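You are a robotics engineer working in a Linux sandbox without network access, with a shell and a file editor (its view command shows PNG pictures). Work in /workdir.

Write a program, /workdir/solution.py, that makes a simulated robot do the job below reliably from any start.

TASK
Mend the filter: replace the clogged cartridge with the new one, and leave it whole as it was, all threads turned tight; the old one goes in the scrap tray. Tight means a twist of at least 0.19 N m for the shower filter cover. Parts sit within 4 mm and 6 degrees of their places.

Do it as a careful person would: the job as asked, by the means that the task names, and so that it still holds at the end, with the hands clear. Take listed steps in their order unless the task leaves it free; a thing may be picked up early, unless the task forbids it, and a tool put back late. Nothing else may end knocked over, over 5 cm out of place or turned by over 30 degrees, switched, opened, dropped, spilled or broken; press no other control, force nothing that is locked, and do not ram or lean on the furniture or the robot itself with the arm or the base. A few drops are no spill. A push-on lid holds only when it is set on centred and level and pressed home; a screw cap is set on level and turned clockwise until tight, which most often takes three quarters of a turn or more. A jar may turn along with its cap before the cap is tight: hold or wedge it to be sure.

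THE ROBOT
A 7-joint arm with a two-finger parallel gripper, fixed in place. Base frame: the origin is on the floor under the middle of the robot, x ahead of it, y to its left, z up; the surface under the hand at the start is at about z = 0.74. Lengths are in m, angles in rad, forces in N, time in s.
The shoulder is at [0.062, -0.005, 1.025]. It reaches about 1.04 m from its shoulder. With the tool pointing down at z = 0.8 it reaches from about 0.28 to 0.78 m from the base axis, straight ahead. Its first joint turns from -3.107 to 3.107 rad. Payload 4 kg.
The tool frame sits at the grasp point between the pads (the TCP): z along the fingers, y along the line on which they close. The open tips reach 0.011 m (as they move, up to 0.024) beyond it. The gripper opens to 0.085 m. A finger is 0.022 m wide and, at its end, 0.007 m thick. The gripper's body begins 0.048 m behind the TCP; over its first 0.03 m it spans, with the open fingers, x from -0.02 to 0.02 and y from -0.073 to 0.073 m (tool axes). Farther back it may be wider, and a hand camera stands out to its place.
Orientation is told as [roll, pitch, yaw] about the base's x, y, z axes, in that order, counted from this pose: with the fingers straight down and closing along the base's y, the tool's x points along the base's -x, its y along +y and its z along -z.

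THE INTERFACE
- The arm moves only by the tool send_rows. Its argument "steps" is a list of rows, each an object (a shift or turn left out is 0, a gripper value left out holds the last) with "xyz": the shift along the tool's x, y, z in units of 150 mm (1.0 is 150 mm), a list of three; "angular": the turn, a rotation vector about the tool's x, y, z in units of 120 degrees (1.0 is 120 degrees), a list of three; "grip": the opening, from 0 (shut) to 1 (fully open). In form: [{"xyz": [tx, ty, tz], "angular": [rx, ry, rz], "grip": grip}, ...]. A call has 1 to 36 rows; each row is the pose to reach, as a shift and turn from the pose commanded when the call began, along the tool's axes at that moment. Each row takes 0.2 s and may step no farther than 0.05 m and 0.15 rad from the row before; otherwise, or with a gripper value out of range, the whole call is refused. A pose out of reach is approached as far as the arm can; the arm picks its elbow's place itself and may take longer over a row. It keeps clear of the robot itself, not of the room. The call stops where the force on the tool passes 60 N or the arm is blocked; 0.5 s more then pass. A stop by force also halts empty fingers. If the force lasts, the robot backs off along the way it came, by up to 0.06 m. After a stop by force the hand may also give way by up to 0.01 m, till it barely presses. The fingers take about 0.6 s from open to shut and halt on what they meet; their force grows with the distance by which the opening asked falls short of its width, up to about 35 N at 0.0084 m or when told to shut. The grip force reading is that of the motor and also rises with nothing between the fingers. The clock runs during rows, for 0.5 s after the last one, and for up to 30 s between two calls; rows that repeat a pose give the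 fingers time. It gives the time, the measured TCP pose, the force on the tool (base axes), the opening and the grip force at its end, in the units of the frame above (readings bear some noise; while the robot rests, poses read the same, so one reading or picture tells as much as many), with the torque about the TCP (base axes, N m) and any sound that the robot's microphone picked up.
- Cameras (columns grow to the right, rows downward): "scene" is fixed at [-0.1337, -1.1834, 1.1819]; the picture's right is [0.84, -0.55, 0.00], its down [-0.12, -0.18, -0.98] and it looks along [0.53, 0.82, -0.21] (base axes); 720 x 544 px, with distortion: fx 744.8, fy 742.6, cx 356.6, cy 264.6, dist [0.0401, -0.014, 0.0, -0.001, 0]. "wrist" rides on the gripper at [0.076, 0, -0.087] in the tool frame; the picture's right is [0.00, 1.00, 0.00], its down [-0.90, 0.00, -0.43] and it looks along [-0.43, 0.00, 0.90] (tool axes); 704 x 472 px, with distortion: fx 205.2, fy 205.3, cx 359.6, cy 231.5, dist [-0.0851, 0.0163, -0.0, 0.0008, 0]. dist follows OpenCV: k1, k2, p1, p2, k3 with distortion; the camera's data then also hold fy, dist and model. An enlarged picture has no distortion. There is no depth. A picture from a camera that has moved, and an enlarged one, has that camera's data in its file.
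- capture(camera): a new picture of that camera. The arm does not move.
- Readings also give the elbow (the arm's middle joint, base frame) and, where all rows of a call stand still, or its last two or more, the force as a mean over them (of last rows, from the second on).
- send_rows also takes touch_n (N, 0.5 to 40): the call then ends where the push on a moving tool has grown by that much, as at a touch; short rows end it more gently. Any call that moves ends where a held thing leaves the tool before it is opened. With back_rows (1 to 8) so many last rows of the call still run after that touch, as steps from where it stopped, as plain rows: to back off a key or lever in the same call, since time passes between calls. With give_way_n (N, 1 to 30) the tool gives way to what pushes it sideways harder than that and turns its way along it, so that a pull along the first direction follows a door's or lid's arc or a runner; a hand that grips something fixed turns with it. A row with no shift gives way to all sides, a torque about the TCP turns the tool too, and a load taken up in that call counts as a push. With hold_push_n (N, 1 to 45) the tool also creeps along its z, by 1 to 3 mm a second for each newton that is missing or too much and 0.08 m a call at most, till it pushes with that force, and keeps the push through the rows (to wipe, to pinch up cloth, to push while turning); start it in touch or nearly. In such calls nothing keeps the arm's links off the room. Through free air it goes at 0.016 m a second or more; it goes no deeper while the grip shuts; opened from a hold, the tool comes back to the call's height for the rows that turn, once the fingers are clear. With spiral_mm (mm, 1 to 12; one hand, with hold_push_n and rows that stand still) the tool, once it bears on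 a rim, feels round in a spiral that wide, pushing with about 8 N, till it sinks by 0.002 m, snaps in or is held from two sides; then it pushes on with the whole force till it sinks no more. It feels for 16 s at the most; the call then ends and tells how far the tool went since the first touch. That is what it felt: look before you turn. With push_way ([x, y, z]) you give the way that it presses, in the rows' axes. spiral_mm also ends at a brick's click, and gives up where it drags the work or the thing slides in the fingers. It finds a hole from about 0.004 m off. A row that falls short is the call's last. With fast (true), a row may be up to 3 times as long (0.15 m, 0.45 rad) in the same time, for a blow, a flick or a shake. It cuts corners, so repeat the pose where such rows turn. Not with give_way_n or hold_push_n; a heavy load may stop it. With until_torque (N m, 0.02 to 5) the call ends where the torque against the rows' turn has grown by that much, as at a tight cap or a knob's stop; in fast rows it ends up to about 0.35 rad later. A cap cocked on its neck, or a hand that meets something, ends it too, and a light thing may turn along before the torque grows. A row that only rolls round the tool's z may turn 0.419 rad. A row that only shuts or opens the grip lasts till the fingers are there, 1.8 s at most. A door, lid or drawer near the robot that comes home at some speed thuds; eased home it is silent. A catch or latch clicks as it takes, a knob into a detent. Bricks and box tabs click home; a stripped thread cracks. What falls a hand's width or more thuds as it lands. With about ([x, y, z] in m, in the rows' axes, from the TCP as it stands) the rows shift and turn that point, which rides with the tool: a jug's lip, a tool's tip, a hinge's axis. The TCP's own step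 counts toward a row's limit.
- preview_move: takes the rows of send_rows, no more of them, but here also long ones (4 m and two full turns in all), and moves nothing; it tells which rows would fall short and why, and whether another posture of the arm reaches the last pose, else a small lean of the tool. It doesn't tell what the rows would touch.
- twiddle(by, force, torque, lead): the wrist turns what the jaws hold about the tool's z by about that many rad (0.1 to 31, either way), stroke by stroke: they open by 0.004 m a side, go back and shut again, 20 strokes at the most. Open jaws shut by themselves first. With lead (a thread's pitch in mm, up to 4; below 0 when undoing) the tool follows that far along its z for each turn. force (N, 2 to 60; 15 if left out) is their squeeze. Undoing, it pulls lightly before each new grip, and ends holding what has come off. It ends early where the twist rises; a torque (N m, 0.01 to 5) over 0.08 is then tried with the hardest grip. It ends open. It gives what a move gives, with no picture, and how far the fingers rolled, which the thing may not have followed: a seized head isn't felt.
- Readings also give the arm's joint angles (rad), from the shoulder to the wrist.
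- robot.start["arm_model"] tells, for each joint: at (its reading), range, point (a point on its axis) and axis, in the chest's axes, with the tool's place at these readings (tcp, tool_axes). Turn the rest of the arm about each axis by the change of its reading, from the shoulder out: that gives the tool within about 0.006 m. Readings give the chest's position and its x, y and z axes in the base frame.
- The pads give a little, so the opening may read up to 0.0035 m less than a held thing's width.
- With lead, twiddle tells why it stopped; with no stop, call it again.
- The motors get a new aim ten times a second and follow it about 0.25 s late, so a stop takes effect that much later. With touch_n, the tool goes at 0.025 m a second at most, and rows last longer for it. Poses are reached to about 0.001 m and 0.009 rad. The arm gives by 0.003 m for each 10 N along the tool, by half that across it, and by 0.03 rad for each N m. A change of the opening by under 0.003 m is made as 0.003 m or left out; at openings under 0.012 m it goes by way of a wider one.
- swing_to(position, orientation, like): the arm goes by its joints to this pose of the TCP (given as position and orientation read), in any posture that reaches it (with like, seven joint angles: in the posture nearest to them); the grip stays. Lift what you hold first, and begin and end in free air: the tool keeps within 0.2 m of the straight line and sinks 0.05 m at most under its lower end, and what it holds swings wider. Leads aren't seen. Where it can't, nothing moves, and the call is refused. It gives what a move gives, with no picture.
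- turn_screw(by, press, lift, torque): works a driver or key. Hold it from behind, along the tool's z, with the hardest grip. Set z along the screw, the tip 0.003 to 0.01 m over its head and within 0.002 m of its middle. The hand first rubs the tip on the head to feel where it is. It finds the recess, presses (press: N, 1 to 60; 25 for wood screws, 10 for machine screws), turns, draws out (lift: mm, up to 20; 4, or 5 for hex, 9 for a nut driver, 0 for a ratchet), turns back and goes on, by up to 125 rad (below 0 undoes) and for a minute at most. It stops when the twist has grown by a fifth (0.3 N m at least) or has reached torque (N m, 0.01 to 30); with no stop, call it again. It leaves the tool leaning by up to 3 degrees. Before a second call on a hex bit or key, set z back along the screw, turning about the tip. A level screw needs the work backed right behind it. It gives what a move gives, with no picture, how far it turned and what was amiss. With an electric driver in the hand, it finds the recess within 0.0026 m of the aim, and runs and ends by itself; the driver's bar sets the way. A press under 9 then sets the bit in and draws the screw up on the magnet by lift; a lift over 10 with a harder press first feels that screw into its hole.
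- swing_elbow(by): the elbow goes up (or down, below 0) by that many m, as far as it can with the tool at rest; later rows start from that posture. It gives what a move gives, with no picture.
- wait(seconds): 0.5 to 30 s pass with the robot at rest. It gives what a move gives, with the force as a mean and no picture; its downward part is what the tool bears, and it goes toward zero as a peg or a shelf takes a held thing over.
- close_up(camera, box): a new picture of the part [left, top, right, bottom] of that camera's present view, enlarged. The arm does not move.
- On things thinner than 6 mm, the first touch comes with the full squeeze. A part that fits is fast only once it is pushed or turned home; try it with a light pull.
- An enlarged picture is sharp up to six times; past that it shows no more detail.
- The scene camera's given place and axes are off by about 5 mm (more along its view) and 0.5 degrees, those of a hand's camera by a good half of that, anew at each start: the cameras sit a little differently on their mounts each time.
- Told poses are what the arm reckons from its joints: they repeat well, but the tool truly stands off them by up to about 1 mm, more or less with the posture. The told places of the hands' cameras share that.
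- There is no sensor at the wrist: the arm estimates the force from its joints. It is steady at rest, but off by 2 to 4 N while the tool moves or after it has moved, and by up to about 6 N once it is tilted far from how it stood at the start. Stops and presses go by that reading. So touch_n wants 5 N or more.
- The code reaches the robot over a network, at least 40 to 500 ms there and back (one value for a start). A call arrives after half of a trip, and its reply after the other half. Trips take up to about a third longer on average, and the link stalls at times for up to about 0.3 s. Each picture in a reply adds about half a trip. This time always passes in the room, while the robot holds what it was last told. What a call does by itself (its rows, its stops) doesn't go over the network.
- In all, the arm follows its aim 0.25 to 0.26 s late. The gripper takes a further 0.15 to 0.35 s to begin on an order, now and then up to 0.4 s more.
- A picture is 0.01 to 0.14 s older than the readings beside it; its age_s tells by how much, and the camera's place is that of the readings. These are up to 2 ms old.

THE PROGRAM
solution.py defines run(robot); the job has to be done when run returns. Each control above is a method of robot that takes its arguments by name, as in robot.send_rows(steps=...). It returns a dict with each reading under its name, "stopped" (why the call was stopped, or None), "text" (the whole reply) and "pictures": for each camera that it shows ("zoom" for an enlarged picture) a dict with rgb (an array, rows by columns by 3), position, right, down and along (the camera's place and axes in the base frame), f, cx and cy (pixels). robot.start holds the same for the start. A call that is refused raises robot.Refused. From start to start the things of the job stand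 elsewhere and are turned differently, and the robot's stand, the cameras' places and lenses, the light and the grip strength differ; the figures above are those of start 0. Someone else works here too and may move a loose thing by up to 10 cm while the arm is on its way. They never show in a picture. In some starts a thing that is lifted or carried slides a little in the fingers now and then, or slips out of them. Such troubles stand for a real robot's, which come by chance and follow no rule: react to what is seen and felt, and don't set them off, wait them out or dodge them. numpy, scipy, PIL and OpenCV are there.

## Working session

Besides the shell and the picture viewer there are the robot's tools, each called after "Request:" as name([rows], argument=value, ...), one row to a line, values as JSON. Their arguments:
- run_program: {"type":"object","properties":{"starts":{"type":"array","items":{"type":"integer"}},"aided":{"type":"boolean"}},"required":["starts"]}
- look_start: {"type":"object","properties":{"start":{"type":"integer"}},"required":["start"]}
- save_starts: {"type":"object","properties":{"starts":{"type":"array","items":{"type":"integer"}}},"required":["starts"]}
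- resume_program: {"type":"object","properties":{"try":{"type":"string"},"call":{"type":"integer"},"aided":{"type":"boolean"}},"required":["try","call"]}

Start 0 reads:
time_s: 0.0
position: [0.4668, 0.2522, 1.1056]
orientation: [0.0, 0.0, -0.002]
wrist_force: [0.0, 0.1, 0.1]
ft_torque: [0.0, 0.0, 0.0]
width: 0.0851
finger_force: 0.0
joint angles: [0.339, 0.428, -0.363, 1.15, 0.148, 1.588, 2.471]
elbow: [0.225, 0.052, 1.409]
chest position: [0.0, -0.0, 1.0248]
chest axes: [[1.0, 0.0, 0.0], [0.0, 1.0, 0.0], [0.0, 0.0, 1.0]]
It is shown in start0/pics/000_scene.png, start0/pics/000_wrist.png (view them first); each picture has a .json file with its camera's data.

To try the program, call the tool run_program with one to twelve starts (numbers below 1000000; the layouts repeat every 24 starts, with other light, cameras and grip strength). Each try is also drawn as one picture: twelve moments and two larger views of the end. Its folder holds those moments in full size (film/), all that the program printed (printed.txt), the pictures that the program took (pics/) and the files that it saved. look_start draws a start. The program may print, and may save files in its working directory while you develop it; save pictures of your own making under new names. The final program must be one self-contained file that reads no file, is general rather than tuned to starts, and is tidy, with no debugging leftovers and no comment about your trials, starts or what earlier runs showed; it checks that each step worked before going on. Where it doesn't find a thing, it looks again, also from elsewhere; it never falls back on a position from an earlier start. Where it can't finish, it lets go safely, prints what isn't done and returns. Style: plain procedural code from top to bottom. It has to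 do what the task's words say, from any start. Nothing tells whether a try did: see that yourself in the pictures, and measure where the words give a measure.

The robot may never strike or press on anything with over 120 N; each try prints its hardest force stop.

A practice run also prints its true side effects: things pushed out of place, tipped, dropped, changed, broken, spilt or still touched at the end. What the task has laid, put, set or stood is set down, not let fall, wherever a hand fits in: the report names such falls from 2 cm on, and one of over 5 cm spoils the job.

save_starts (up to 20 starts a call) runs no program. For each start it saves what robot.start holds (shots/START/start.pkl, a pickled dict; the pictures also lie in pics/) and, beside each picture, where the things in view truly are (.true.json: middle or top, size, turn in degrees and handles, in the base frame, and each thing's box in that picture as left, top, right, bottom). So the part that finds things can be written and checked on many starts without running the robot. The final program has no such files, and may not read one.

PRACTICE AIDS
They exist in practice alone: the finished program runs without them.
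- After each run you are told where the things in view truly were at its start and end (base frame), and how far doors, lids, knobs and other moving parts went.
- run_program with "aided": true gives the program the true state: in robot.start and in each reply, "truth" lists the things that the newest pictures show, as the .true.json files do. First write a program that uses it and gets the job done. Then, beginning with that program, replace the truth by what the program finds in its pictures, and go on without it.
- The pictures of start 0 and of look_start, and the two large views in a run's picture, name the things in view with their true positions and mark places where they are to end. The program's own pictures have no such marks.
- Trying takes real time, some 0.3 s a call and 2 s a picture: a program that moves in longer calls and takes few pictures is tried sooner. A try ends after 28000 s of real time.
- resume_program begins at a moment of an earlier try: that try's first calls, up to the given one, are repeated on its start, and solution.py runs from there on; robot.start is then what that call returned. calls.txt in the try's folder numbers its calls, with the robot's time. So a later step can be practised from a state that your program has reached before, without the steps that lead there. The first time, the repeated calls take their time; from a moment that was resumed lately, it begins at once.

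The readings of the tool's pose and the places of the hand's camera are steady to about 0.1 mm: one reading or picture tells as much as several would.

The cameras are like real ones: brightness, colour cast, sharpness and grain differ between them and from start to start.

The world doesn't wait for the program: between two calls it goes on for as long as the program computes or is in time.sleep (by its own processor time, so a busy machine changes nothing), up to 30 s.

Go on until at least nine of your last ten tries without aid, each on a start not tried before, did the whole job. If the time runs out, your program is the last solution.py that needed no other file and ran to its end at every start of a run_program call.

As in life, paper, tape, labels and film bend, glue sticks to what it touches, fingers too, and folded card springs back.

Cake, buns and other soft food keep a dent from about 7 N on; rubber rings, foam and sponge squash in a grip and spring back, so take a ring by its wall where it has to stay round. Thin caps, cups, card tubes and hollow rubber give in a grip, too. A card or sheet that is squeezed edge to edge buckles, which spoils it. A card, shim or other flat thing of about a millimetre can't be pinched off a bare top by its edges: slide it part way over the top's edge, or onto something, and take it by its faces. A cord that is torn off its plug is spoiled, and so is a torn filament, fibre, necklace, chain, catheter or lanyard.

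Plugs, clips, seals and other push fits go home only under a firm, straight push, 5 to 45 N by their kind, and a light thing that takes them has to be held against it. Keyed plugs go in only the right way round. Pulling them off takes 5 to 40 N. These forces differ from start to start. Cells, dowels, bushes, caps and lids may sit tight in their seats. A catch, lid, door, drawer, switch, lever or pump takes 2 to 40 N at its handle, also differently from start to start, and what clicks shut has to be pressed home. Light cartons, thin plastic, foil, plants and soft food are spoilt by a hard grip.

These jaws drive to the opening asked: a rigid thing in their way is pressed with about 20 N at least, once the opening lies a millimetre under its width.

```bash
cd /workdir; ls -laR . | head -50; cat start0/pics/*.json; nproc; free -g
```

```text
.:
total 16
drwxr-xr-x  4 agent agent 4096 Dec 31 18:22 .
drwxr-xr-x 22 root  root  4096 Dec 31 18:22 ..
drwxr-xr-x  2 agent agent 4096 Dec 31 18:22 pics
drwxr-xr-x  3 agent agent 4096 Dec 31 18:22 start0

./pics:
total 8
drwxr-xr-x 2 agent agent 4096 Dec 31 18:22 .
drwxr-xr-x 4 agent agent 4096 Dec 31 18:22 ..

./start0:
total 12
drwxr-xr-x 3 agent agent 4096 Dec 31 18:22 .
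drwxr-xr-x 4 agent agent 4096 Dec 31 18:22 ..
drwxr-xr-x 2 agent agent 4096 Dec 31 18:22 pics

./start0/pics:
total 988
drwxr-xr-x 2 agent agent   4096 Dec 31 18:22 .
drwxr-xr-x 3 agent agent   4096 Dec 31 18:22 ..
-rw-r--r-- 1 agent agent    274 Jan  1  1970 000_scene.json
-rw-r--r-- 1 agent agent 548572 Jan  1  1970 000_scene.png
-rw-r--r-- 1 agent agent    268 Jan  1  1970 000_wrist.json
-rw-r--r-- 1 agent agent 444539 Jan  1  1970 000_wrist.png
{"position": [-0.1337, -1.1834, 1.1819], "right": [0.8377, -0.5462, 0.0], "down": [-0.1151, -0.1765, -0.9776], "along": [0.5339, 0.8189, -0.2107], "f": 744.8, "cx": 356.6, "cy": 264.6, "fy": 742.6, "dist": [0.0401, -0.014, 0.0, -0.001, 0], "model": "radial", "age_s": 0.101}{"position": [0.3897, 0.2522, 1.1928], "right": [0.0017, 1.0, 0.0019], "down": [0.902, -0.0023, 0.4318], "along": [0.4318, 0.001, -0.902], "f": 205.2, "cx": 359.6, "cy": 231.5, "fy": 205.3, "dist": [-0.0851, 0.0163, -0.0, 0.0008, 0], "model": "radial", "age_s": 0.107}2
               total        used        free      shared  buff/cache   available
Mem:               3           0           3           0           0           3
Swap:              0           0           0
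```

View /workdir/start0/pics/000_scene.png

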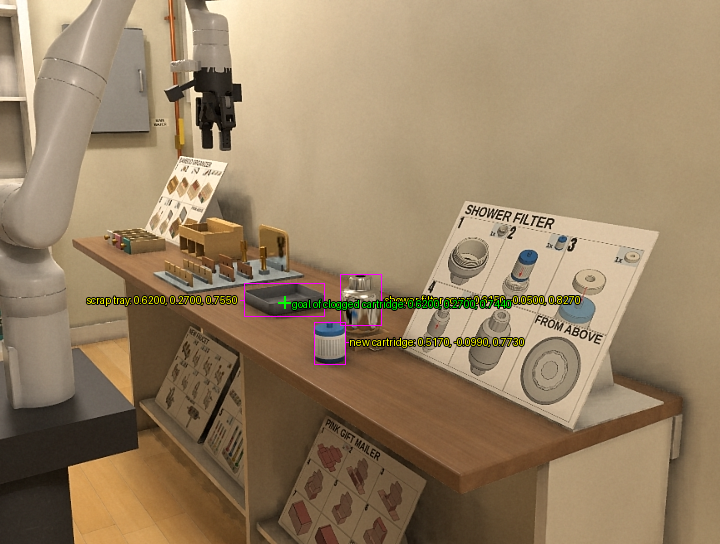

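View /workdir/start0/pics/000_wrist.png

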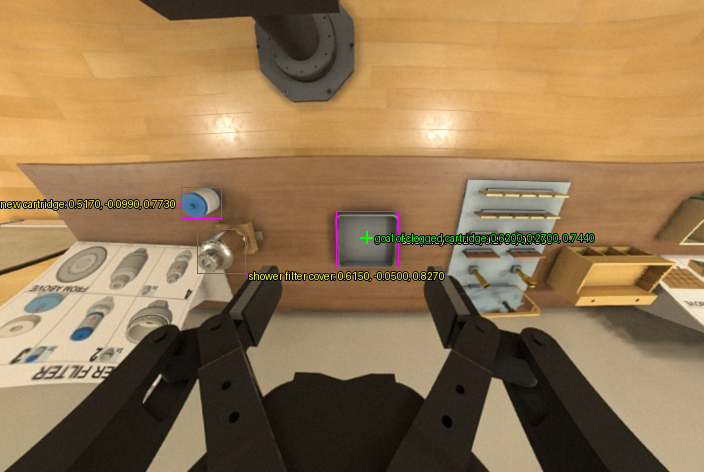

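Request:
save_starts(starts=[0,1,2,3,4,5,6,7,8,9,10,11,12,13,14,15,16,17,18,19])

```text
shots/0: start.pkl, pics/000_scene.true.json, pics/000_wrist.true.json
shots/1: start.pkl, pics/000_scene.true.json, pics/000_wrist.true.json
shots/2: start.pkl, pics/000_scene.true.json, pics/000_wrist.true.json
shots/3: start.pkl, pics/000_scene.true.json, pics/000_wrist.true.json
shots/4: start.pkl, pics/000_scene.true.json, pics/000_wrist.true.json
shots/5: start.pkl, pics/000_scene.true.json, pics/000_wrist.true.json
shots/6: start.pkl, pics/000_scene.true.json, pics/000_wrist.true.json
shots/7: start.pkl, pics/000_scene.true.json, pics/000_wrist.true.json
shots/8: start.pkl, pics/000_scene.true.json, pics/000_wrist.true.json
shots/9: start.pkl, pics/000_scene.true.json, pics/000_wrist.true.json
shots/10: start.pkl, pics/000_scene.true.json, pics/000_wrist.true.json
shots/11: start.pkl, pics/000_scene.true.json, pics/000_wrist.true.json
shots/12: start.pkl, pics/000_scene.true.json, pics/000_wrist.true.json
shots/13: start.pkl, pics/000_scene.true.json, pics/000_wrist.true.json
shots/14: start.pkl, pics/000_scene.true.json, pics/000_wrist.true.json
shots/15: start.pkl, pics/000_scene.true.json, pics/000_wrist.true.json
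shots/16: start.pkl, pics/000_scene.true.json, pics/000_wrist.true.json
shots/17: start.pkl, pics/000_scene.true.json, pics/000_wrist.true.json
shots/18: start.pkl, pics/000_scene.true.json, pics/000_wrist.true.json
shots/19: start.pkl, pics/000_scene.true.json, pics/000_wrist.true.json
```

```bash
cd /workdir; cat > solution.py <<'E'
def run(robot):
    s=robot.start
    print({k:v for k,v in s.items() if k!='pictures'})
    r=robot.close_up(camera='scene', box=[400,190,670,440])
    r=robot.close_up(camera='scene', box=[420,195,560,300])
    r=robot.close_up(camera='scene', box=[530,215,670,335])
    r=robot.close_up(camera='scene', box=[400,280,540,400])
    r=robot.close_up(camera='scene', box=[300,265,420,375])
    print(r['text'])
    r=robot.close_up(camera='wrist', box=[165,175,285,285])
E
```

```text
(no output)
```

Request:
run_program(starts=[0], aided=true)

```text
start 0: the program ran to its end; ended at 2 s after 6 calls; force stops 0; side effects: none; picture: runs/002_start0/film.png
truly, at the start (base frame, m): new cartridge middle [0.517, -0.099, 0.773], turned 66.0 degrees; shower filter cover middle [0.615, -0.05, 0.827], turned -90.0 degrees; scrap tray top [0.62, 0.27, 0.744], turned -90.0 degrees; scrap tray middle [0.62, 0.27, 0.755], turned -90.0 degrees
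truly, at the end (base frame, m): new cartridge middle [0.517, -0.099, 0.773], turned 66.0 degrees; shower filter cover middle [0.615, -0.05, 0.827], turned -90.0 degrees; scrap tray top [0.62, 0.27, 0.744], turned -90.0 degrees; scrap tray middle [0.62, 0.27, 0.755], turned -90.0 degrees
{'stopped': None, 'text': 'time_s: 0.0\nposition: [0.4668, 0.2522, 1.1056]\norientation: [0.0, 0.0, -0.002]\nwrist_force: [0.0, 0.1, 0.1]\nft_torque: [0.0, 0.0, 0.0]\nwidth: 0.0851\nfinger_force: 0.0\njoint angles: [0.339, 0.428, -0.363, 1.15, 0.148, 1.588, 2.471]\nelbow: [0.225, 0.052, 1.409]\nchest position: [0.0, -0.0, 1.0248]\nchest axes: [[1.0, 0.0, 0.0], [0.0, 1.0, 0.0], [0.0, 0.0, 1.0]]', 'time_s': 0.0, 'position': [0.4668, 0.2522, 1.1056], 'orientation': [0.0, 0.0, -0.002], 'wrist_force': [0.0, 0.1, 0.1], 'ft_torque': [0.0, 0.0, 0.0], 'width': 0.0851, 'finger_force': 0.0, 'joint angles': [0.339, 0.428, -0.363, 1.15, 0.148, 1.588, 2.471], 'elbow': [0.225, 0.052, 1.409], 'chest position': [0.0, -0.0, 1.0248], 'chest axes': [[1.0, 0.0, 0.0], [0.0, 1.0, 0.0], [0.0, 0.0, 1.0]], 'truth': [{'name': 'new cartridge', 'centre': [0.517, -0.099, 0.773], 'size': [0.054, 0.054, 0.067], 'yaw': 66.0, 'tilt': 0, 'foot_top_z': [0.74, 0.807]}, {'name': 'shower filter cover', 'centre': [0.615, -0.05, 0.827], 'size': [0.076, 0.074, 0.083], 'yaw': -90.0, 'tilt': 0, 'foot_top_z': [0.786, 0.869]}, {'name': 'scrap tray', 'top': [0.62, 0.27, 0.744], 'size': [0.134, 0.134], 'yaw': -90.0}, {'name': 'scrap tray', 'centre': [0.62, 0.27, 0.755], 'size': [0.14, 0.14, 0.03], 'yaw': -90.0, 'tilt': 0, 'foot_top_z': [0.74, 0.77]}], 'arm_model': {'at': [0.33842, 0.42743, -0.3639, 1.14982, 0.148, 1.58825, 2.47104], 'range': [[-3.05433, 3.05433], [-2.19911, 2.19911], [-3.05433, 3.05433], [0.03491, 2.53073], [-3.05433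, 3.05433], [-2.04204, 2.04204], [-3.05433, 3.05433]], 'point': [[0.06, 0.0, -0.1284], [0.0618, -0.0051, 0.0], [0.1462, 0.0179, 0.1914], [0.2245, 0.0518, 0.3838], [0.384, 0.186, 0.3886], [0.467, 0.2519, 0.3905], [0.467, 0.2521, 0.223]], 'axis': [[0.0, 0.0, 1.0], [-0.332, 0.9433, 0.0], [-0.3911, -0.1377, -0.91], [-0.6158, 0.774, 0.1476], [-0.7841, -0.6204, -0.0182], [-0.6205, 0.7842, 0.0002], [-0.0005, -0.0006, 1.0]], 'slides': [False, False, False, False, False, False, False], 'tcp': [0.467, 0.2522, 0.081], 'tool_axes': [[-1.0, 0.0012, -0.0005], [0.0012, 1.0, 0.0006], [0.0005, 0.0006, -1.0]]}}
4.96 times; it has an f, cx and cy of its own
```

```bash
cd /workdir; ls -R runs | head -50; cat runs/002_start0/calls.txt; for i in $(seq 0 19); do echo $i; python3 -c "
import json,pickle
s=pickle.load(open('shots/$i/start.pkl','rb'))
print(s['position'],s['orientation'],s['pictures']['scene']['position'])
seen=set()
for c in ('scene','wrist'):
  t=json.load(open('shots/$i/pics/000_%s.true.json'%c))
  for o in (t if isinstance(t,list) else t.get('things',t)):
    k=(o['name'],'top' in o)
    if k in seen: continue
    seen.add(k); print('  ',c,o)
"; done
```

```text
runs:
002_start0

runs/002_start0:
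calls.txt
film
film.png
pics
printed.txt
solution.py

runs/002_start0/film:
00_0s.png
01_0s.png
02_0s.png
03_0s.png
04_0s.png
05_0s.png
06_2s.png
07_2s.png
08_2s.png
09_2s.png
10_2s.png
11_2s.png

runs/002_start0/pics:
000_scene.json
000_scene.png
000_wrist.json
000_wrist.png
001_zoom.json
001_zoom.png
002_zoom.json
002_zoom.png
003_zoom.json
003_zoom.png
004_zoom.json
004_zoom.png
005_zoom.json
005_zoom.png
006_zoom.json
006_zoom.png
1 0.2 s close_up
2 0.5 s close_up
3 0.9 s close_up
4 1.3 s close_up
5 1.6 s close_up
6 2.0 s close_up
0
[0.4668, 0.2522, 1.1056] [0.0, 0.0, -0.002] [-0.1337 -1.1834  1.1819]
   scene {'name': 'new cartridge', 'centre': [0.517, -0.099, 0.773], 'size': [0.054, 0.054, 0.067], 'yaw': 66.0, 'tilt': 0, 'foot_top_z': [0.74, 0.807], 'box': [314, 322, 345, 364]}
   scene {'name': 'shower filter cover', 'centre': [0.615, -0.05, 0.827], 'size': [0.076, 0.074, 0.083], 'yaw': -90.0, 'tilt': 0, 'foot_top_z': [0.786, 0.869], 'box': [340, 274, 381, 325]}
   scene {'name': 'scrap tray', 'top': [0.62, 0.27, 0.744], 'size': [0.134, 0.134], 'yaw': -90.0}
   scene {'name': 'scrap tray', 'centre': [0.62, 0.27, 0.755], 'size': [0.14, 0.14, 0.03], 'yaw': -90.0, 'tilt': 0, 'foot_top_z': [0.74, 0.77], 'box': [244, 283, 324, 316]}
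1
[0.5315, -0.1117, 1.0276] [0.0, 0.0, 0.0] [-0.1274  0.7454  1.086 ]
   scene {'name': 'new cartridge', 'centre': [0.5, 0.017, 0.773], 'size': [0.054, 0.054, 0.067], 'yaw': -44.0, 'tilt': 0, 'foot_top_z': [0.74, 0.807], 'box': [416, 331, 459, 386]}
   scene {'name': 'shower filter cover', 'centre': [0.615, 0.05, 0.827], 'size': [0.076, 0.074, 0.083], 'yaw': -90.0, 'tilt': 0, 'foot_top_z': [0.786, 0.869], 'box': [335, 273, 389, 341]}
   scene {'name': 'scrap tray', 'top': [0.62, 0.37, 0.744], 'size': [0.134, 0.134], 'yaw': -90.0}
   scene {'name': 'shower filter housing', 'centre': [0.615, 0.05, 0.772], 'size': [0.075, 0.073, 0.052], 'yaw': -90.0, 'tilt': 0, 'foot_top_z': [0.746, 0.798], 'box': [335, 334, 388, 352]}
   scene {'name': 'leaflet', 'centre': [0.772, -0.173, 0.873], 'size': [0.42, 0.193, 0.265], 'yaw': -89.0, 'tilt': 0, 'foot_top_z': [0.74, 1.005], 'box': [265, 160, 509, 346]}
2
[0.4539, 0.0729, 1.0439] [0.0, 0.0, 0.0] [ 0.1535 -0.8517  1.2192]
   scene {'name': 'new cartridge', 'centre': [0.73, -0.298, 0.773], 'size': [0.054, 0.054, 0.067], 'yaw': -86.0, 'tilt': 0, 'foot_top_z': [0.74, 0.807], 'box': [416, 350, 461, 411]}
   scene {'name': 'shower filter cover', 'centre': [0.715, -0.1, 0.827], 'size': [0.076, 0.074, 0.083], 'yaw': -90.0, 'tilt': 0, 'foot_top_z': [0.786, 0.869], 'box': [306, 261, 360, 332]}
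   scene {'name': 'scrap tray', 'top': [0.72, 0.22, 0.744], 'size': [0.134, 0.134], 'yaw': -90.0}
   scene {'name': 'shower filter housing', 'centre': [0.715, -0.1, 0.772], 'size': [0.075, 0.073, 0.052], 'yaw': -90.0, 'tilt': 0, 'foot_top_z': [0.746, 0.798], 'box': [307, 323, 359, 342]}
   scene {'name': 'scrap tray', 'centre': [0.72, 0.22, 0.755], 'size': [0.14, 0.14, 0.03], 'yaw': -90.0, 'tilt': 0, 'foot_top_z': [0.74, 0.77], 'box': [175, 251, 279, 303]}
3
[0.3579, -0.2887, 1.0254] [0.0, 0.0, 0.002] [ 0.008  -0.8093  1.1276]
   scene {'name': 'new cartridge', 'centre': [0.644, -0.258, 0.773], 'size': [0.054, 0.054, 0.067], 'yaw': 30.0, 'tilt': 0, 'foot_top_z': [0.74, 0.807], 'box': [379, 365, 423, 425]}
   scene {'name': 'shower filter cover', 'centre': [0.715, -0.05, 0.827], 'size': [0.076, 0.074, 0.083], 'yaw': -90.0, 'tilt': 0, 'foot_top_z': [0.786, 0.869], 'box': [304, 278, 354, 342]}
   scene {'name': 'scrap tray', 'top': [0.72, 0.27, 0.744], 'size': [0.134, 0.134], 'yaw': -90.0}
4
[0.5158, -0.1713, 1.0271] [0.0, 0.0, 0.0] [0.0219 0.6561 1.1879]
   scene {'name': 'new cartridge', 'centre': [0.77, 0.113, 0.773], 'size': [0.054, 0.054, 0.067], 'yaw': 159.0, 'tilt': 0, 'foot_top_z': [0.74, 0.807], 'box': [223, 279, 265, 332]}
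   scene {'name': 'shower filter cover', 'centre': [0.565, 0.0, 0.827], 'size': [0.076, 0.074, 0.083], 'yaw': -90.0, 'tilt': 0, 'foot_top_z': [0.786, 0.869], 'box': [380, 248, 440, 325]}
   scene {'name': 'scrap tray', 'top': [0.57, 0.32, 0.744], 'size': [0.134, 0.134], 'yaw': -90.0}
   scene {'name': 'leaflet', 'centre': [0.721, -0.275, 0.873], 'size': [0.42, 0.193, 0.265], 'yaw': -90.0, 'tilt': 0, 'foot_top_z': [0.74, 1.005], 'box': [315, 91, 554, 306]}
   scene {'name': 'shower filter housing', 'centre': [0.565, 0.0, 0.772], 'size': [0.075, 0.073, 0.052], 'yaw': -90.0, 'tilt': 0, 'foot_top_z': [0.746, 0.798], 'box': [380, 315, 438, 336]}
5
[0.5201, -0.1592, 1.0237] [-0.002, -0.003, 0.0] [-0.0188  0.7575  1.1468]
   scene {'name': 'new cartridge', 'centre': [0.591, -0.076, 0.773], 'size': [0.054, 0.054, 0.067], 'yaw': -145.0, 'tilt': 0, 'foot_top_z': [0.74, 0.807], 'box': [424, 293, 463, 344]}
   scene {'name': 'shower filter cover', 'centre': [0.615, 0.05, 0.827], 'size': [0.076, 0.074, 0.083], 'yaw': -90.0, 'tilt': 0, 'foot_top_z': [0.786, 0.869], 'box': [344, 263, 401, 337]}
   scene {'name': 'scrap tray', 'top': [0.62, 0.37, 0.744], 'size': [0.134, 0.134], 'yaw': -90.0}
   scene {'name': 'leaflet', 'centre': [0.765, -0.218, 0.873], 'size': [0.42, 0.193, 0.265], 'yaw': -87.0, 'tilt': 0, 'foot_top_z': [0.74, 1.005], 'box': [288, 126, 520, 328]}
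   scene {'name': 'shower filter housing', 'centre': [0.615, 0.05, 0.772], 'size': [0.075, 0.073, 0.052], 'yaw': -90.0, 'tilt': 0, 'foot_top_z': [0.746, 0.798], 'box': [345, 328, 401, 348]}
6
[0.4559, 0.1856, 1.0288] [0.0, 0.0, 0.0] [0.2168 0.867  1.1474]
   scene {'name': 'new cartridge', 'centre': [0.63, -0.12, 0.773], 'size': [0.054, 0.054, 0.067], 'yaw': 95.0, 'tilt': 0, 'foot_top_z': [0.74, 0.807], 'box': [410, 265, 447, 314]}
   scene {'name': 'shower filter cover', 'centre': [0.665, 0.05, 0.827], 'size': [0.076, 0.074, 0.083], 'yaw': -90.0, 'tilt': 0, 'foot_top_z': [0.786, 0.869], 'box': [327, 248, 384, 322]}
   scene {'name': 'scrap tray', 'top': [0.67, 0.37, 0.744], 'size': [0.134, 0.134], 'yaw': -90.0}
   scene {'name': 'shower filter housing', 'centre': [0.665, 0.05, 0.772], 'size': [0.075, 0.073, 0.052], 'yaw': -90.0, 'tilt': 0, 'foot_top_z': [0.746, 0.798], 'box': [327, 313, 383, 333]}
   scene {'name': 'scrap tray', 'centre': [0.67, 0.37, 0.755], 'size': [0.14, 0.14, 0.03], 'yaw': -90.0, 'tilt': 0, 'foot_top_z': [0.74, 0.77], 'box': [95, 387, 289, 509]}
7
[0.3667, 0.2776, 1.0318] [0.002, -0.002, 0.0] [ 0.081  -0.8351  1.2224]
   scene {'name': 'new cartridge', 'centre': [0.596, -0.091, 0.773], 'size': [0.054, 0.054, 0.067], 'yaw': -49.0, 'tilt': 0, 'foot_top_z': [0.74, 0.807], 'box': [306, 328, 341, 377]}
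   scene {'name': 'shower filter cover', 'centre': [0.715, -0.05, 0.827], 'size': [0.076, 0.074, 0.083], 'yaw': -90.0, 'tilt': 0, 'foot_top_z': [0.786, 0.869], 'box': [344, 265, 389, 324]}
   scene {'name': 'scrap tray', 'top': [0.72, 0.27, 0.744], 'size': [0.134, 0.134], 'yaw': -90.0}
8
[0.4798, -0.2562, 1.0293] [-0.002, -0.001, 0.002] [0.0823 0.7533 1.2661]
   scene {'name': 'new cartridge', 'centre': [0.625, -0.056, 0.773], 'size': [0.054, 0.054, 0.067], 'yaw': -122.0, 'tilt': 0, 'foot_top_z': [0.74, 0.807], 'box': [424, 292, 463, 344]}
   scene {'name': 'shower filter cover', 'centre': [0.715, 0.05, 0.827], 'size': [0.076, 0.074, 0.083], 'yaw': -90.0, 'tilt': 0, 'foot_top_z': [0.786, 0.869], 'box': [322, 255, 376, 326]}
   scene {'name': 'scrap tray', 'top': [0.72, 0.37, 0.744], 'size': [0.134, 0.134], 'yaw': -90.0}
   scene {'name': 'leaflet', 'centre': [0.867, -0.211, 0.873], 'size': [0.42, 0.193, 0.265], 'yaw': -90.0, 'tilt': 0, 'foot_top_z': [0.74, 1.005], 'box': [258, 95, 490, 308]}
9
[0.401, 0.2734, 1.1015] [0.0, 0.0, 0.004] [-0.2812 -0.8936  1.4559]
   scene {'name': 'new cartridge', 'centre': [0.507, -0.023, 0.773], 'size': [0.054, 0.054, 0.067], 'yaw': -145.0, 'tilt': 0, 'foot_top_z': [0.74, 0.807], 'box': [318, 330, 349, 372]}
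   scene {'name': 'shower filter cover', 'centre': [0.615, 0.05, 0.827], 'size': [0.076, 0.074, 0.083], 'yaw': -90.0, 'tilt': 0, 'foot_top_z': [0.786, 0.869], 'box': [329, 268, 368, 320]}
   scene {'name': 'scrap tray', 'top': [0.62, 0.37, 0.744], 'size': [0.134, 0.134], 'yaw': -90.0}
   scene {'name': 'scrap tray', 'centre': [0.62, 0.37, 0.755], 'size': [0.14, 0.14, 0.03], 'yaw': -90.0, 'tilt': 0, 'foot_top_z': [0.74, 0.77], 'box': [211, 255, 294, 299]}
10
[0.4483, -0.0162, 1.0327] [-0.003, -0.002, -0.002] [ 0.3595 -1.0168  1.1543]
   scene {'name': 'new cartridge', 'centre': [0.571, -0.103, 0.773], 'size': [0.054, 0.054, 0.067], 'yaw': -73.0, 'tilt': 0, 'foot_top_z': [0.74, 0.807], 'box': [291, 300, 332, 356]}
   scene {'name': 'shower filter cover', 'centre': [0.665, -0.1, 0.827], 'size': [0.076, 0.074, 0.083], 'yaw': -90.0, 'tilt': 0, 'foot_top_z': [0.786, 0.869], 'box': [350, 246, 406, 319]}
   scene {'name': 'shower filter housing', 'centre': [0.665, -0.1, 0.772], 'size': [0.075, 0.073, 0.052], 'yaw': -90.0, 'tilt': 0, 'foot_top_z': [0.746, 0.798], 'box': [350, 311, 405, 330]}
   scene {'name': 'scrap tray', 'centre': [0.67, 0.22, 0.755], 'size': [0.14, 0.14, 0.03], 'yaw': -90.0, 'tilt': 0, 'foot_top_z': [0.74, 0.77], 'box': [279, 242, 362, 284]}
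11
[0.3118, 0.326, 1.0482] [0.002, 0.0, -0.002] [0.1476 0.8604 1.1746]
   scene {'name': 'new cartridge', 'centre': [0.607, -0.181, 0.773], 'size': [0.054, 0.054, 0.067], 'yaw': -103.0, 'tilt': 0, 'foot_top_z': [0.74, 0.807], 'box': [444, 261, 479, 306]}
   scene {'name': 'shower filter cover', 'centre': [0.715, 0.05, 0.827], 'size': [0.076, 0.074, 0.083], 'yaw': -90.0, 'tilt': 0, 'foot_top_z': [0.786, 0.869], 'box': [299, 246, 352, 314]}
   scene {'name': 'scrap tray', 'top': [0.72, 0.37, 0.744], 'size': [0.134, 0.134], 'yaw': -90.0}
12
[0.4919, -0.1219, 1.0715] [0.0, 0.0, 0.0] [-0.1876  1.0041  1.3707]
   scene {'name': 'new cartridge', 'centre': [0.505, -0.02, 0.773], 'size': [0.054, 0.054, 0.067], 'yaw': 129.0, 'tilt': 0, 'foot_top_z': [0.74, 0.807], 'box': [390, 296, 420, 337]}
   scene {'name': 'shower filter cover', 'centre': [0.615, 0.0, 0.827], 'size': [0.076, 0.074, 0.083], 'yaw': -90.0, 'tilt': 0, 'foot_top_z': [0.786, 0.869], 'box': [330, 252, 371, 306]}
   scene {'name': 'scrap tray', 'top': [0.62, 0.32, 0.744], 'size': [0.134, 0.134], 'yaw': -90.0}
   scene {'name': 'shower filter housing', 'centre': [0.615, 0.0, 0.772], 'size': [0.075, 0.073, 0.052], 'yaw': -90.0, 'tilt': 0, 'foot_top_z': [0.746, 0.798], 'box': [331, 299, 371, 313]}
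   scene {'name': 'leaflet', 'centre': [0.694, -0.282, 0.873], 'size': [0.42, 0.193, 0.265], 'yaw': -85.0, 'tilt': 0, 'foot_top_z': [0.74, 1.005], 'box': [311, 130, 480, 308]}
13
[0.4687, 0.2761, 1.0158] [0.0, -0.002, 0.002] [-0.1535  0.933   1.3008]
   scene {'name': 'new cartridge', 'centre': [0.535, -0.186, 0.773], 'size': [0.054, 0.054, 0.067], 'yaw': 17.0, 'tilt': 0, 'foot_top_z': [0.74, 0.807], 'box': [407, 298, 437, 337]}
   scene {'name': 'shower filter cover', 'centre': [0.665, -0.1, 0.827], 'size': [0.076, 0.074, 0.083], 'yaw': -90.0, 'tilt': 0, 'foot_top_z': [0.786, 0.869], 'box': [318, 263, 360, 315]}
   scene {'name': 'scrap tray', 'top': [0.67, 0.22, 0.744], 'size': [0.134, 0.134], 'yaw': -90.0}
   scene {'name': 'scrap tray', 'centre': [0.67, 0.22, 0.755], 'size': [0.14, 0.14, 0.03], 'yaw': -90.0, 'tilt': 0, 'foot_top_z': [0.74, 0.77], 'box': [150, 352, 272, 423]}
   scene {'name': 'short divider', 'centre': [0.655, 0.505, 0.765], 'size': [0.083, 0.004, 0.034], 'yaw': -90.0, 'tilt': 0, 'foot_top_z': [0.748, 0.782], 'box': [15, 441, 81, 496]}
   scene {'name': 'long divider', 'centre': [0.55, 0.565, 0.765], 'size': [0.191, 0.004, 0.034], 'yaw': -90.0, 'tilt': 0, 'foot_top_z': [0.748, 0.782], 'box': [-20, 470, 128, 550]}
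   scene {'name': 'forked post', 'centre': [0.76, 0.505, 0.784], 'size': [0.014, 0.015, 0.072], 'yaw': -50.0, 'tilt': 0, 'foot_top_z': [0.748, 0.82], 'box': [-10, 402, 11, 449]}
14
[0.3535, -0.2944, 1.0818] [-0.002, -0.002, 0.0] [0.091  0.7269 1.107 ]
   scene {'name': 'new cartridge', 'centre': [0.653, -0.329, 0.773], 'size': [0.054, 0.054, 0.067], 'yaw': -32.0, 'tilt': 0, 'foot_top_z': [0.74, 0.807], 'box': [439, 279, 470, 320]}
   scene {'name': 'shower filter cover', 'centre': [0.715, -0.05, 0.827], 'size': [0.076, 0.074, 0.083], 'yaw': -90.0, 'tilt': 0, 'foot_top_z': [0.786, 0.869], 'box': [303, 268, 354, 332]}
   scene {'name': 'scrap tray', 'top': [0.72, 0.27, 0.744], 'size': [0.134, 0.134], 'yaw': -90.0}
15
[0.4431, 0.1239, 1.0745] [0.0, -0.003, -0.004] [ 0.236  -0.8702  1.3034]
   scene {'name': 'new cartridge', 'centre': [0.462, -0.143, 0.773], 'size': [0.054, 0.054, 0.067], 'yaw': 6.0, 'tilt': 0, 'foot_top_z': [0.74, 0.807], 'box': [328, 321, 371, 381]}
   scene {'name': 'shower filter cover', 'centre': [0.565, 0.0, 0.827], 'size': [0.076, 0.074, 0.083], 'yaw': -90.0, 'tilt': 0, 'foot_top_z': [0.786, 0.869], 'box': [362, 221, 413, 289]}
   scene {'name': 'scrap tray', 'top': [0.57, 0.32, 0.744], 'size': [0.134, 0.134], 'yaw': -90.0}
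   scene {'name': 'shower filter housing', 'centre': [0.565, 0.0, 0.772], 'size': [0.075, 0.073, 0.052], 'yaw': -90.0, 'tilt': 0, 'foot_top_z': [0.746, 0.798], 'box': [362, 279, 412, 298]}
   scene {'name': 'scrap tray', 'centre': [0.57, 0.32, 0.755], 'size': [0.14, 0.14, 0.03], 'yaw': -90.0, 'tilt': 0, 'foot_top_z': [0.74, 0.77], 'box': [288, 188, 376, 238]}
16
[0.4242, 0.1777, 1.0317] [0.0, 0.0, 0.0] [-0.2288  0.501   1.0915]
   scene {'name': 'new cartridge', 'centre': [0.51, -0.293, 0.773], 'size': [0.054, 0.054, 0.067], 'yaw': -51.0, 'tilt': 0, 'foot_top_z': [0.74, 0.807], 'box': [523, 305, 563, 356]}
   scene {'name': 'shower filter cover', 'centre': [0.565, -0.1, 0.827], 'size': [0.076, 0.074, 0.083], 'yaw': -90.0, 'tilt': 0, 'foot_top_z': [0.786, 0.869], 'box': [387, 270, 443, 340]}
   scene {'name': 'scrap tray', 'top': [0.57, 0.22, 0.744], 'size': [0.134, 0.134], 'yaw': -90.0}
   scene {'name': 'scrap tray', 'centre': [0.57, 0.22, 0.755], 'size': [0.14, 0.14, 0.03], 'yaw': -90.0, 'tilt': 0, 'foot_top_z': [0.74, 0.77], 'box': [118, 361, 270, 444]}
   scene {'name': 'shower filter housing', 'centre': [0.565, -0.1, 0.772], 'size': [0.075, 0.073, 0.052], 'yaw': -90.0, 'tilt': 0, 'foot_top_z': [0.746, 0.798], 'box': [388, 333, 442, 351]}
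   scene {'name': 'short divider', 'centre': [0.555, 0.505, 0.765], 'size': [0.083, 0.004, 0.034], 'yaw': -90.0, 'tilt': 0, 'foot_top_z': [0.748, 0.782]}
17
[0.4636, -0.2837, 1.0204] [0.0, -0.002, 0.0] [ 0.1385 -1.2031  1.2301]
   scene {'name': 'new cartridge', 'centre': [0.621, -0.251, 0.773], 'size': [0.054, 0.054, 0.067], 'yaw': 134.0, 'tilt': 0, 'foot_top_z': [0.74, 0.807], 'box': [359, 351, 394, 400]}
   scene {'name': 'shower filter cover', 'centre': [0.715, 0.0, 0.827], 'size': [0.076, 0.074, 0.083], 'yaw': -90.0, 'tilt': 0, 'foot_top_z': [0.786, 0.869], 'box': [342, 265, 382, 317]}
   scene {'name': 'scrap tray', 'top': [0.72, 0.32, 0.744], 'size': [0.134, 0.134], 'yaw': -90.0}
   scene {'name': 'leaflet', 'centre': [0.853, -0.279, 0.873], 'size': [0.42, 0.193, 0.265], 'yaw': -85.0, 'tilt': 0, 'foot_top_z': [0.74, 1.005], 'box': [391, 194, 657, 441]}
18
[0.46, -0.001, 1.0445] [0.0, 0.0, 0.002] [-0.0911  0.588   1.1864]
   scene {'name': 'new cartridge', 'centre': [0.622, -0.151, 0.773], 'size': [0.054, 0.054, 0.067], 'yaw': 61.0, 'tilt': 0, 'foot_top_z': [0.74, 0.807], 'box': [440, 307, 477, 356]}
   scene {'name': 'shower filter cover', 'centre': [0.715, 0.0, 0.827], 'size': [0.076, 0.074, 0.083], 'yaw': -90.0, 'tilt': 0, 'foot_top_z': [0.786, 0.869], 'box': [318, 269, 369, 335]}
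   scene {'name': 'scrap tray', 'top': [0.72, 0.32, 0.744], 'size': [0.134, 0.134], 'yaw': -90.0}
   scene {'name': 'shower filter housing', 'centre': [0.715, 0.0, 0.772], 'size': [0.075, 0.073, 0.052], 'yaw': -90.0, 'tilt': 0, 'foot_top_z': [0.746, 0.798], 'box': [319, 328, 368, 345]}
19
[0.4397, -0.1345, 1.0758] [0.002, -0.001, 0.0] [-0.2468  0.8702  1.2738]
   scene {'name': 'new cartridge', 'centre': [0.616, -0.161, 0.773], 'size': [0.054, 0.054, 0.067], 'yaw': 1.0, 'tilt': 0, 'foot_top_z': [0.74, 0.807], 'box': [406, 297, 435, 336]}
   scene {'name': 'shower filter cover', 'centre': [0.665, -0.05, 0.827], 'size': [0.076, 0.074, 0.083], 'yaw': -90.0, 'tilt': 0, 'foot_top_z': [0.786, 0.869], 'box': [340, 270, 381, 324]}
   scene {'name': 'scrap tray', 'top': [0.67, 0.27, 0.744], 'size': [0.134, 0.134], 'yaw': -90.0}
   scene {'name': 'shower filter housing', 'centre': [0.665, -0.05, 0.772], 'size': [0.075, 0.073, 0.052], 'yaw': -90.0, 'tilt': 0, 'foot_top_z': [0.746, 0.798], 'box': [340, 318, 381, 332]}
```

View /workdir/runs/002_start0/pics/001_zoom.png

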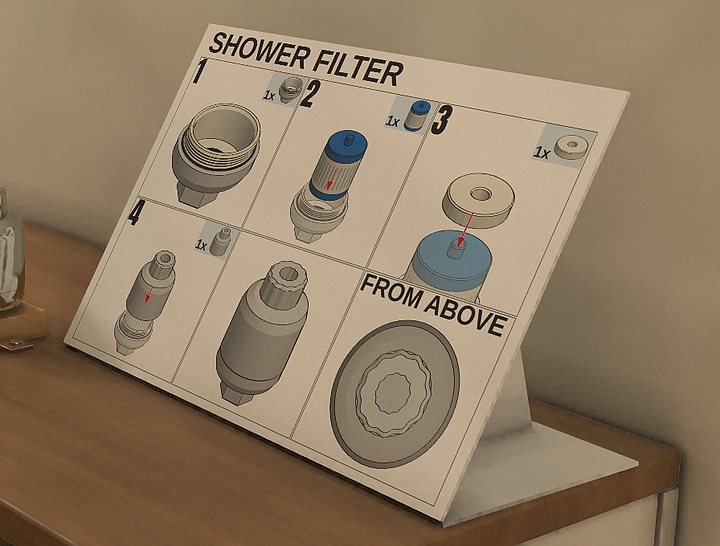

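View /workdir/runs/002_start0/pics/005_zoom.png

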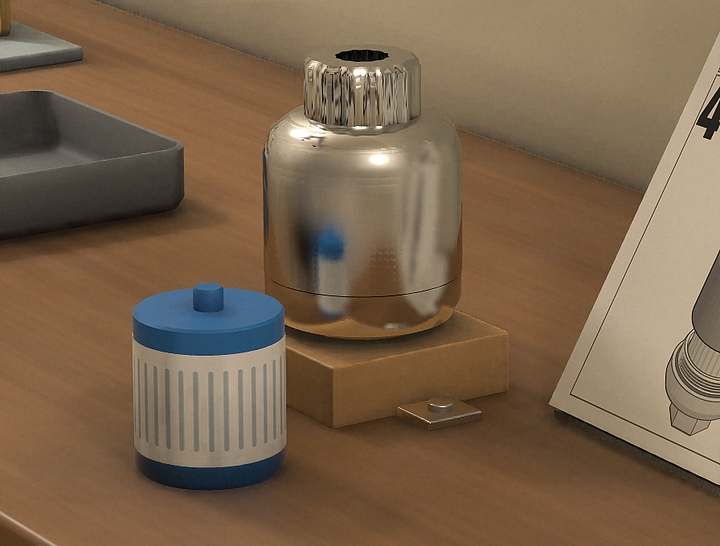

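View /workdir/runs/002_start0/pics/006_zoom.png

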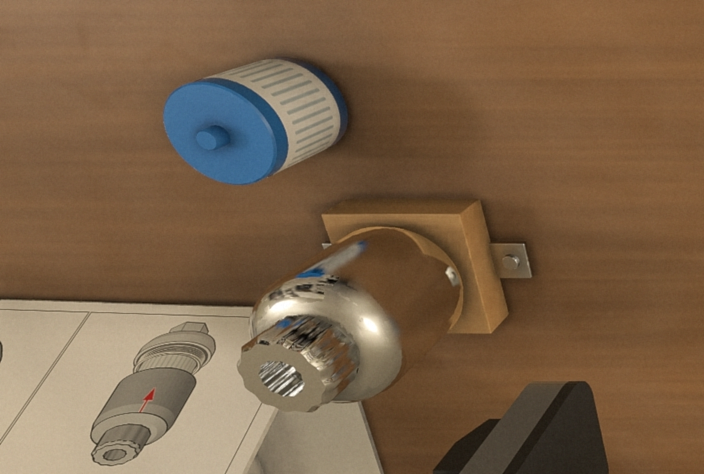

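View /workdir/runs/002_start0/pics/002_zoom.png

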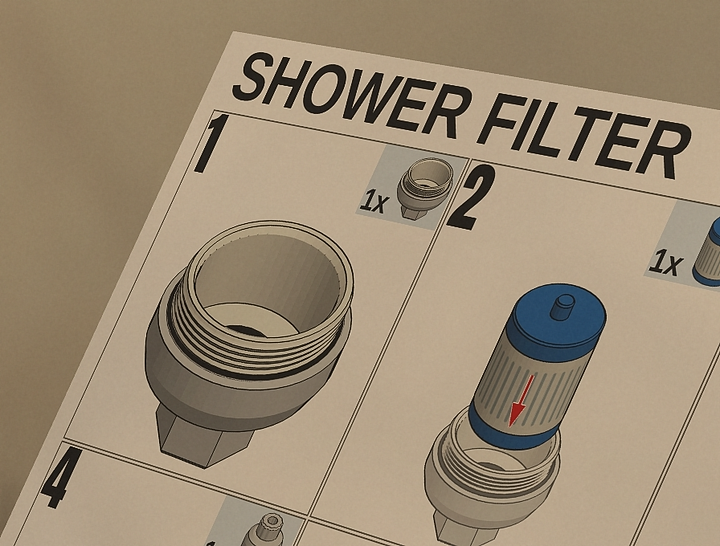

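View /workdir/runs/002_start0/pics/003_zoom.png

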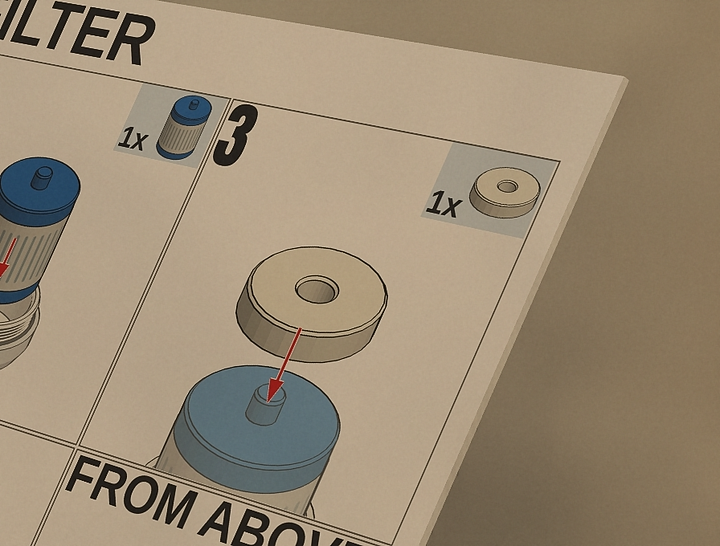

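```bash
cd /workdir; python3 -c "
from PIL import Image
W=Image.new('RGB',(704*3,472*4))
for k,i in enumerate(range(1,13)):
    W.paste(Image.open(f'shots/{i}/pics/000_wrist.png'),(704*(k%3),472*(k//3)))
W.save('pics/w1.png')
W=Image.new('RGB',(720*3,544*3))
for k,i in enumerate(range(1,10)):
    W.paste(Image.open(f'shots/{i}/pics/000_scene.png'),(720*(k%3),544*(k//3)))
W.save('pics/s1.png')
import pickle
for i in range(20):
    s=pickle.load(open(f'shots/{i}/start.pkl','rb'))
    print(i,{k:(v if k!='rgb' else v.shape) for k,v in s['pictures']['wrist'].items() if k in('f','cx','cy','dist','model','rgb')}, s['chest position'], s['arm_model']['point'][1], s['joint angles'])
print(s['pictures']['wrist'].keys(), s.keys())
"
```

```text
0 {'f': 205.2, 'cx': 359.6, 'cy': 231.5, 'dist': array([-0.0851,  0.0163, -0.    ,  0.0008,  0.    ]), 'model': 'radial', 'rgb': (472, 704, 3)} [0.0, -0.0, 1.0248] [0.0618, -0.0051, 0.0] [0.339, 0.428, -0.363, 1.15, 0.148, 1.588, 2.471]
1 {'f': 205.2, 'cx': 359.6, 'cy': 231.5, 'dist': array([-0.0851,  0.0163, -0.    ,  0.0008,  0.    ]), 'model': 'radial', 'rgb': (472, 704, 3)} [-0.0, -0.0, 1.0248] [0.0609, -0.0053, 0.0] [0.178, 0.482, 0.672, 1.374, -0.297, 1.389, -2.649]
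2 {'f': 205.2, 'cx': 359.6, 'cy': 231.5, 'dist': array([-0.0851,  0.0163, -0.    ,  0.0008,  0.    ]), 'model': 'radial', 'rgb': (472, 704, 3)} [0.0001, 0.0, 1.0247] [0.057, -0.0045, 0.0] [-0.583, 0.435, -1.126, 1.574, 0.396, 1.386, 2.56]
3 {'f': 205.2, 'cx': 359.6, 'cy': 231.5, 'dist': array([-0.0851,  0.0163, -0.    ,  0.0008,  0.    ]), 'model': 'radial', 'rgb': (472, 704, 3)} [-0.0, 0.0001, 1.0248] [0.0565, -0.0041, 0.0] [-0.705, 0.276, 0.089, 1.602, -0.024, 1.265, -2.342]
4 {'f': 205.2, 'cx': 359.6, 'cy': 231.5, 'dist': array([-0.0851,  0.0163, -0.    ,  0.0008,  0.    ]), 'model': 'radial', 'rgb': (472, 704, 3)} [-0.0, 0.0001, 1.0248] [0.0604, -0.0054, 0.0] [0.084, 0.499, 0.737, 1.368, -0.332, 1.4, -2.496]
5 {'f': 205.2, 'cx': 359.6, 'cy': 231.5, 'dist': array([-0.0851,  0.0163, -0.    ,  0.0008,  0.    ]), 'model': 'radial', 'rgb': (472, 704, 3)} [-0.0001, 0.0, 1.0249] [0.0606, -0.0053, 0.0] [0.119, 0.501, 0.747, 1.381, -0.339, 1.386, -2.513]
6 {'f': 205.2, 'cx': 359.6, 'cy': 231.5, 'dist': array([-0.0851,  0.0163, -0.    ,  0.0008,  0.    ]), 'model': 'radial', 'rgb': (472, 704, 3)} [0.0001, 0.0, 1.0248] [0.0598, -0.0054, 0.0] [-0.042, 0.412, -0.707, 1.501, 0.271, 1.328, 2.454]
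7 {'f': 205.2, 'cx': 359.6, 'cy': 231.5, 'dist': array([-0.0851,  0.0163, -0.    ,  0.0008,  0.    ]), 'model': 'radial', 'rgb': (472, 704, 3)} [-0.0001, -0.0001, 1.0249] [0.0631, -0.0044, 0.0] [0.62, 0.276, -0.15, 1.587, 0.044, 1.281, 2.365]
8 {'f': 205.2, 'cx': 359.6, 'cy': 231.5, 'dist': array([-0.0851,  0.0163, -0.    ,  0.0008,  0.    ]), 'model': 'radial', 'rgb': (472, 704, 3)} [0.0, 0.0001, 1.025] [0.0589, -0.0053, 0.0] [-0.197, 0.482, 0.578, 1.342, -0.258, 1.391, -2.372]
9 {'f': 205.2, 'cx': 359.6, 'cy': 231.5, 'dist': array([-0.0851,  0.0163, -0.    ,  0.0008,  0.    ]), 'model': 'radial', 'rgb': (472, 704, 3)} [0.0001, 0.0002, 1.0247] [0.0629, -0.0045, 0.0] [0.565, 0.305, -0.154, 1.319, 0.045, 1.52, 2.429]
10 {'f': 205.2, 'cx': 359.6, 'cy': 231.5, 'dist': array([-0.0851,  0.0163, -0.    ,  0.0008,  0.    ]), 'model': 'radial', 'rgb': (472, 704, 3)} [0.0001, -0.0001, 1.0248] [0.0645, 0.0029, 0.0] [2.145, -0.78, 1.403, 1.691, 0.77, 1.602, 2.363]
11 {'f': 205.2, 'cx': 359.6, 'cy': 231.5, 'dist': array([-0.0851,  0.0163, -0.    ,  0.0008,  0.    ]), 'model': 'radial', 'rgb': (472, 704, 3)} [0.0, -0.0002, 1.0246] [0.0642, -0.0033, 0.0] [0.899, 0.255, -0.012, 1.555, 0.002, 1.33, 2.227]
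12 {'f': 205.2, 'cx': 359.6, 'cy': 231.5, 'dist': array([-0.0851,  0.0163, -0.    ,  0.0008,  0.    ]), 'model': 'radial', 'rgb': (472, 704, 3)} [-0.0, -0.0001, 1.0249] [0.0604, -0.0054, 0.0] [0.072, 0.347, 0.515, 1.386, -0.169, 1.452, -2.705]
13 {'f': 205.2, 'cx': 359.6, 'cy': 231.5, 'dist': array([-0.0851,  0.0163, -0.    ,  0.0008,  0.    ]), 'model': 'radial', 'rgb': (472, 704, 3)} [-0.0001, -0.0, 1.0247] [0.0622, -0.0049, 0.0] [0.422, 0.48, -0.278, 1.346, 0.133, 1.332, 2.442]
14 {'f': 205.2, 'cx': 359.6, 'cy': 231.5, 'dist': array([-0.0851,  0.0163, -0.    ,  0.0008,  0.    ]), 'model': 'radial', 'rgb': (472, 704, 3)} [0.0001, 0.0, 1.0248] [0.0563, -0.0039, 0.0] [-0.771, 0.248, 0.024, 1.454, -0.007, 1.438, -2.346]
15 {'f': 205.2, 'cx': 359.6, 'cy': 231.5, 'dist': array([-0.0851,  0.0163, -0.    ,  0.0008,  0.    ]), 'model': 'radial', 'rgb': (472, 704, 3)} [-0.0001, -0.0, 1.025] [0.0576, -0.0048, 0.0] [-0.454, 0.419, -1.143, 1.491, 0.384, 1.473, 2.445]
16 {'f': 205.2, 'cx': 359.6, 'cy': 231.5, 'dist': array([-0.0851,  0.0163, -0.    ,  0.0008,  0.    ]), 'model': 'radial', 'rgb': (472, 704, 3)} [0.0, 0.0, 1.0249] [0.0598, -0.0054, 0.0] [-0.033, 0.318, -0.654, 1.597, 0.199, 1.295, 2.491]
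17 {'f': 205.2, 'cx': 359.6, 'cy': 231.5, 'dist': array([-0.0851,  0.0163, -0.    ,  0.0008,  0.    ]), 'model': 'radial', 'rgb': (472, 704, 3)} [0.0001, 0.0001, 1.0249] [0.0583, -0.0051, 0.0] [-0.325, 0.478, 0.475, 1.354, -0.218, 1.36, -2.344]
18 {'f': 205.2, 'cx': 359.6, 'cy': 231.5, 'dist': array([-0.0851,  0.0163, -0.    ,  0.0008,  0.    ]), 'model': 'radial', 'rgb': (472, 704, 3)} [0.0, 0.0, 1.0247] [0.0642, 0.0033, 0.0] [2.239, -0.864, 1.326, 1.625, 0.841, 1.719, 2.272]
19 {'f': 205.2, 'cx': 359.6, 'cy': 231.5, 'dist': array([-0.0851,  0.0163, -0.    ,  0.0008,  0.    ]), 'model': 'radial', 'rgb': (472, 704, 3)} [-0.0, -0.0001, 1.0246] [0.0609, -0.0053, 0.0] [0.171, 0.243, 0.674, 1.527, -0.155, 1.422, -2.628]
dict_keys(['position', 'right', 'down', 'along', 'f', 'cx', 'cy', 'fy', 'dist', 'model', 'age_s', 'rgb']) dict_keys(['stopped', 'text', 'time_s', 'position', 'orientation', 'wrist_force', 'ft_torque', 'width', 'finger_force', 'joint angles', 'elbow', 'chest position', 'chest axes', 'pictures', 'arm_model'])
```

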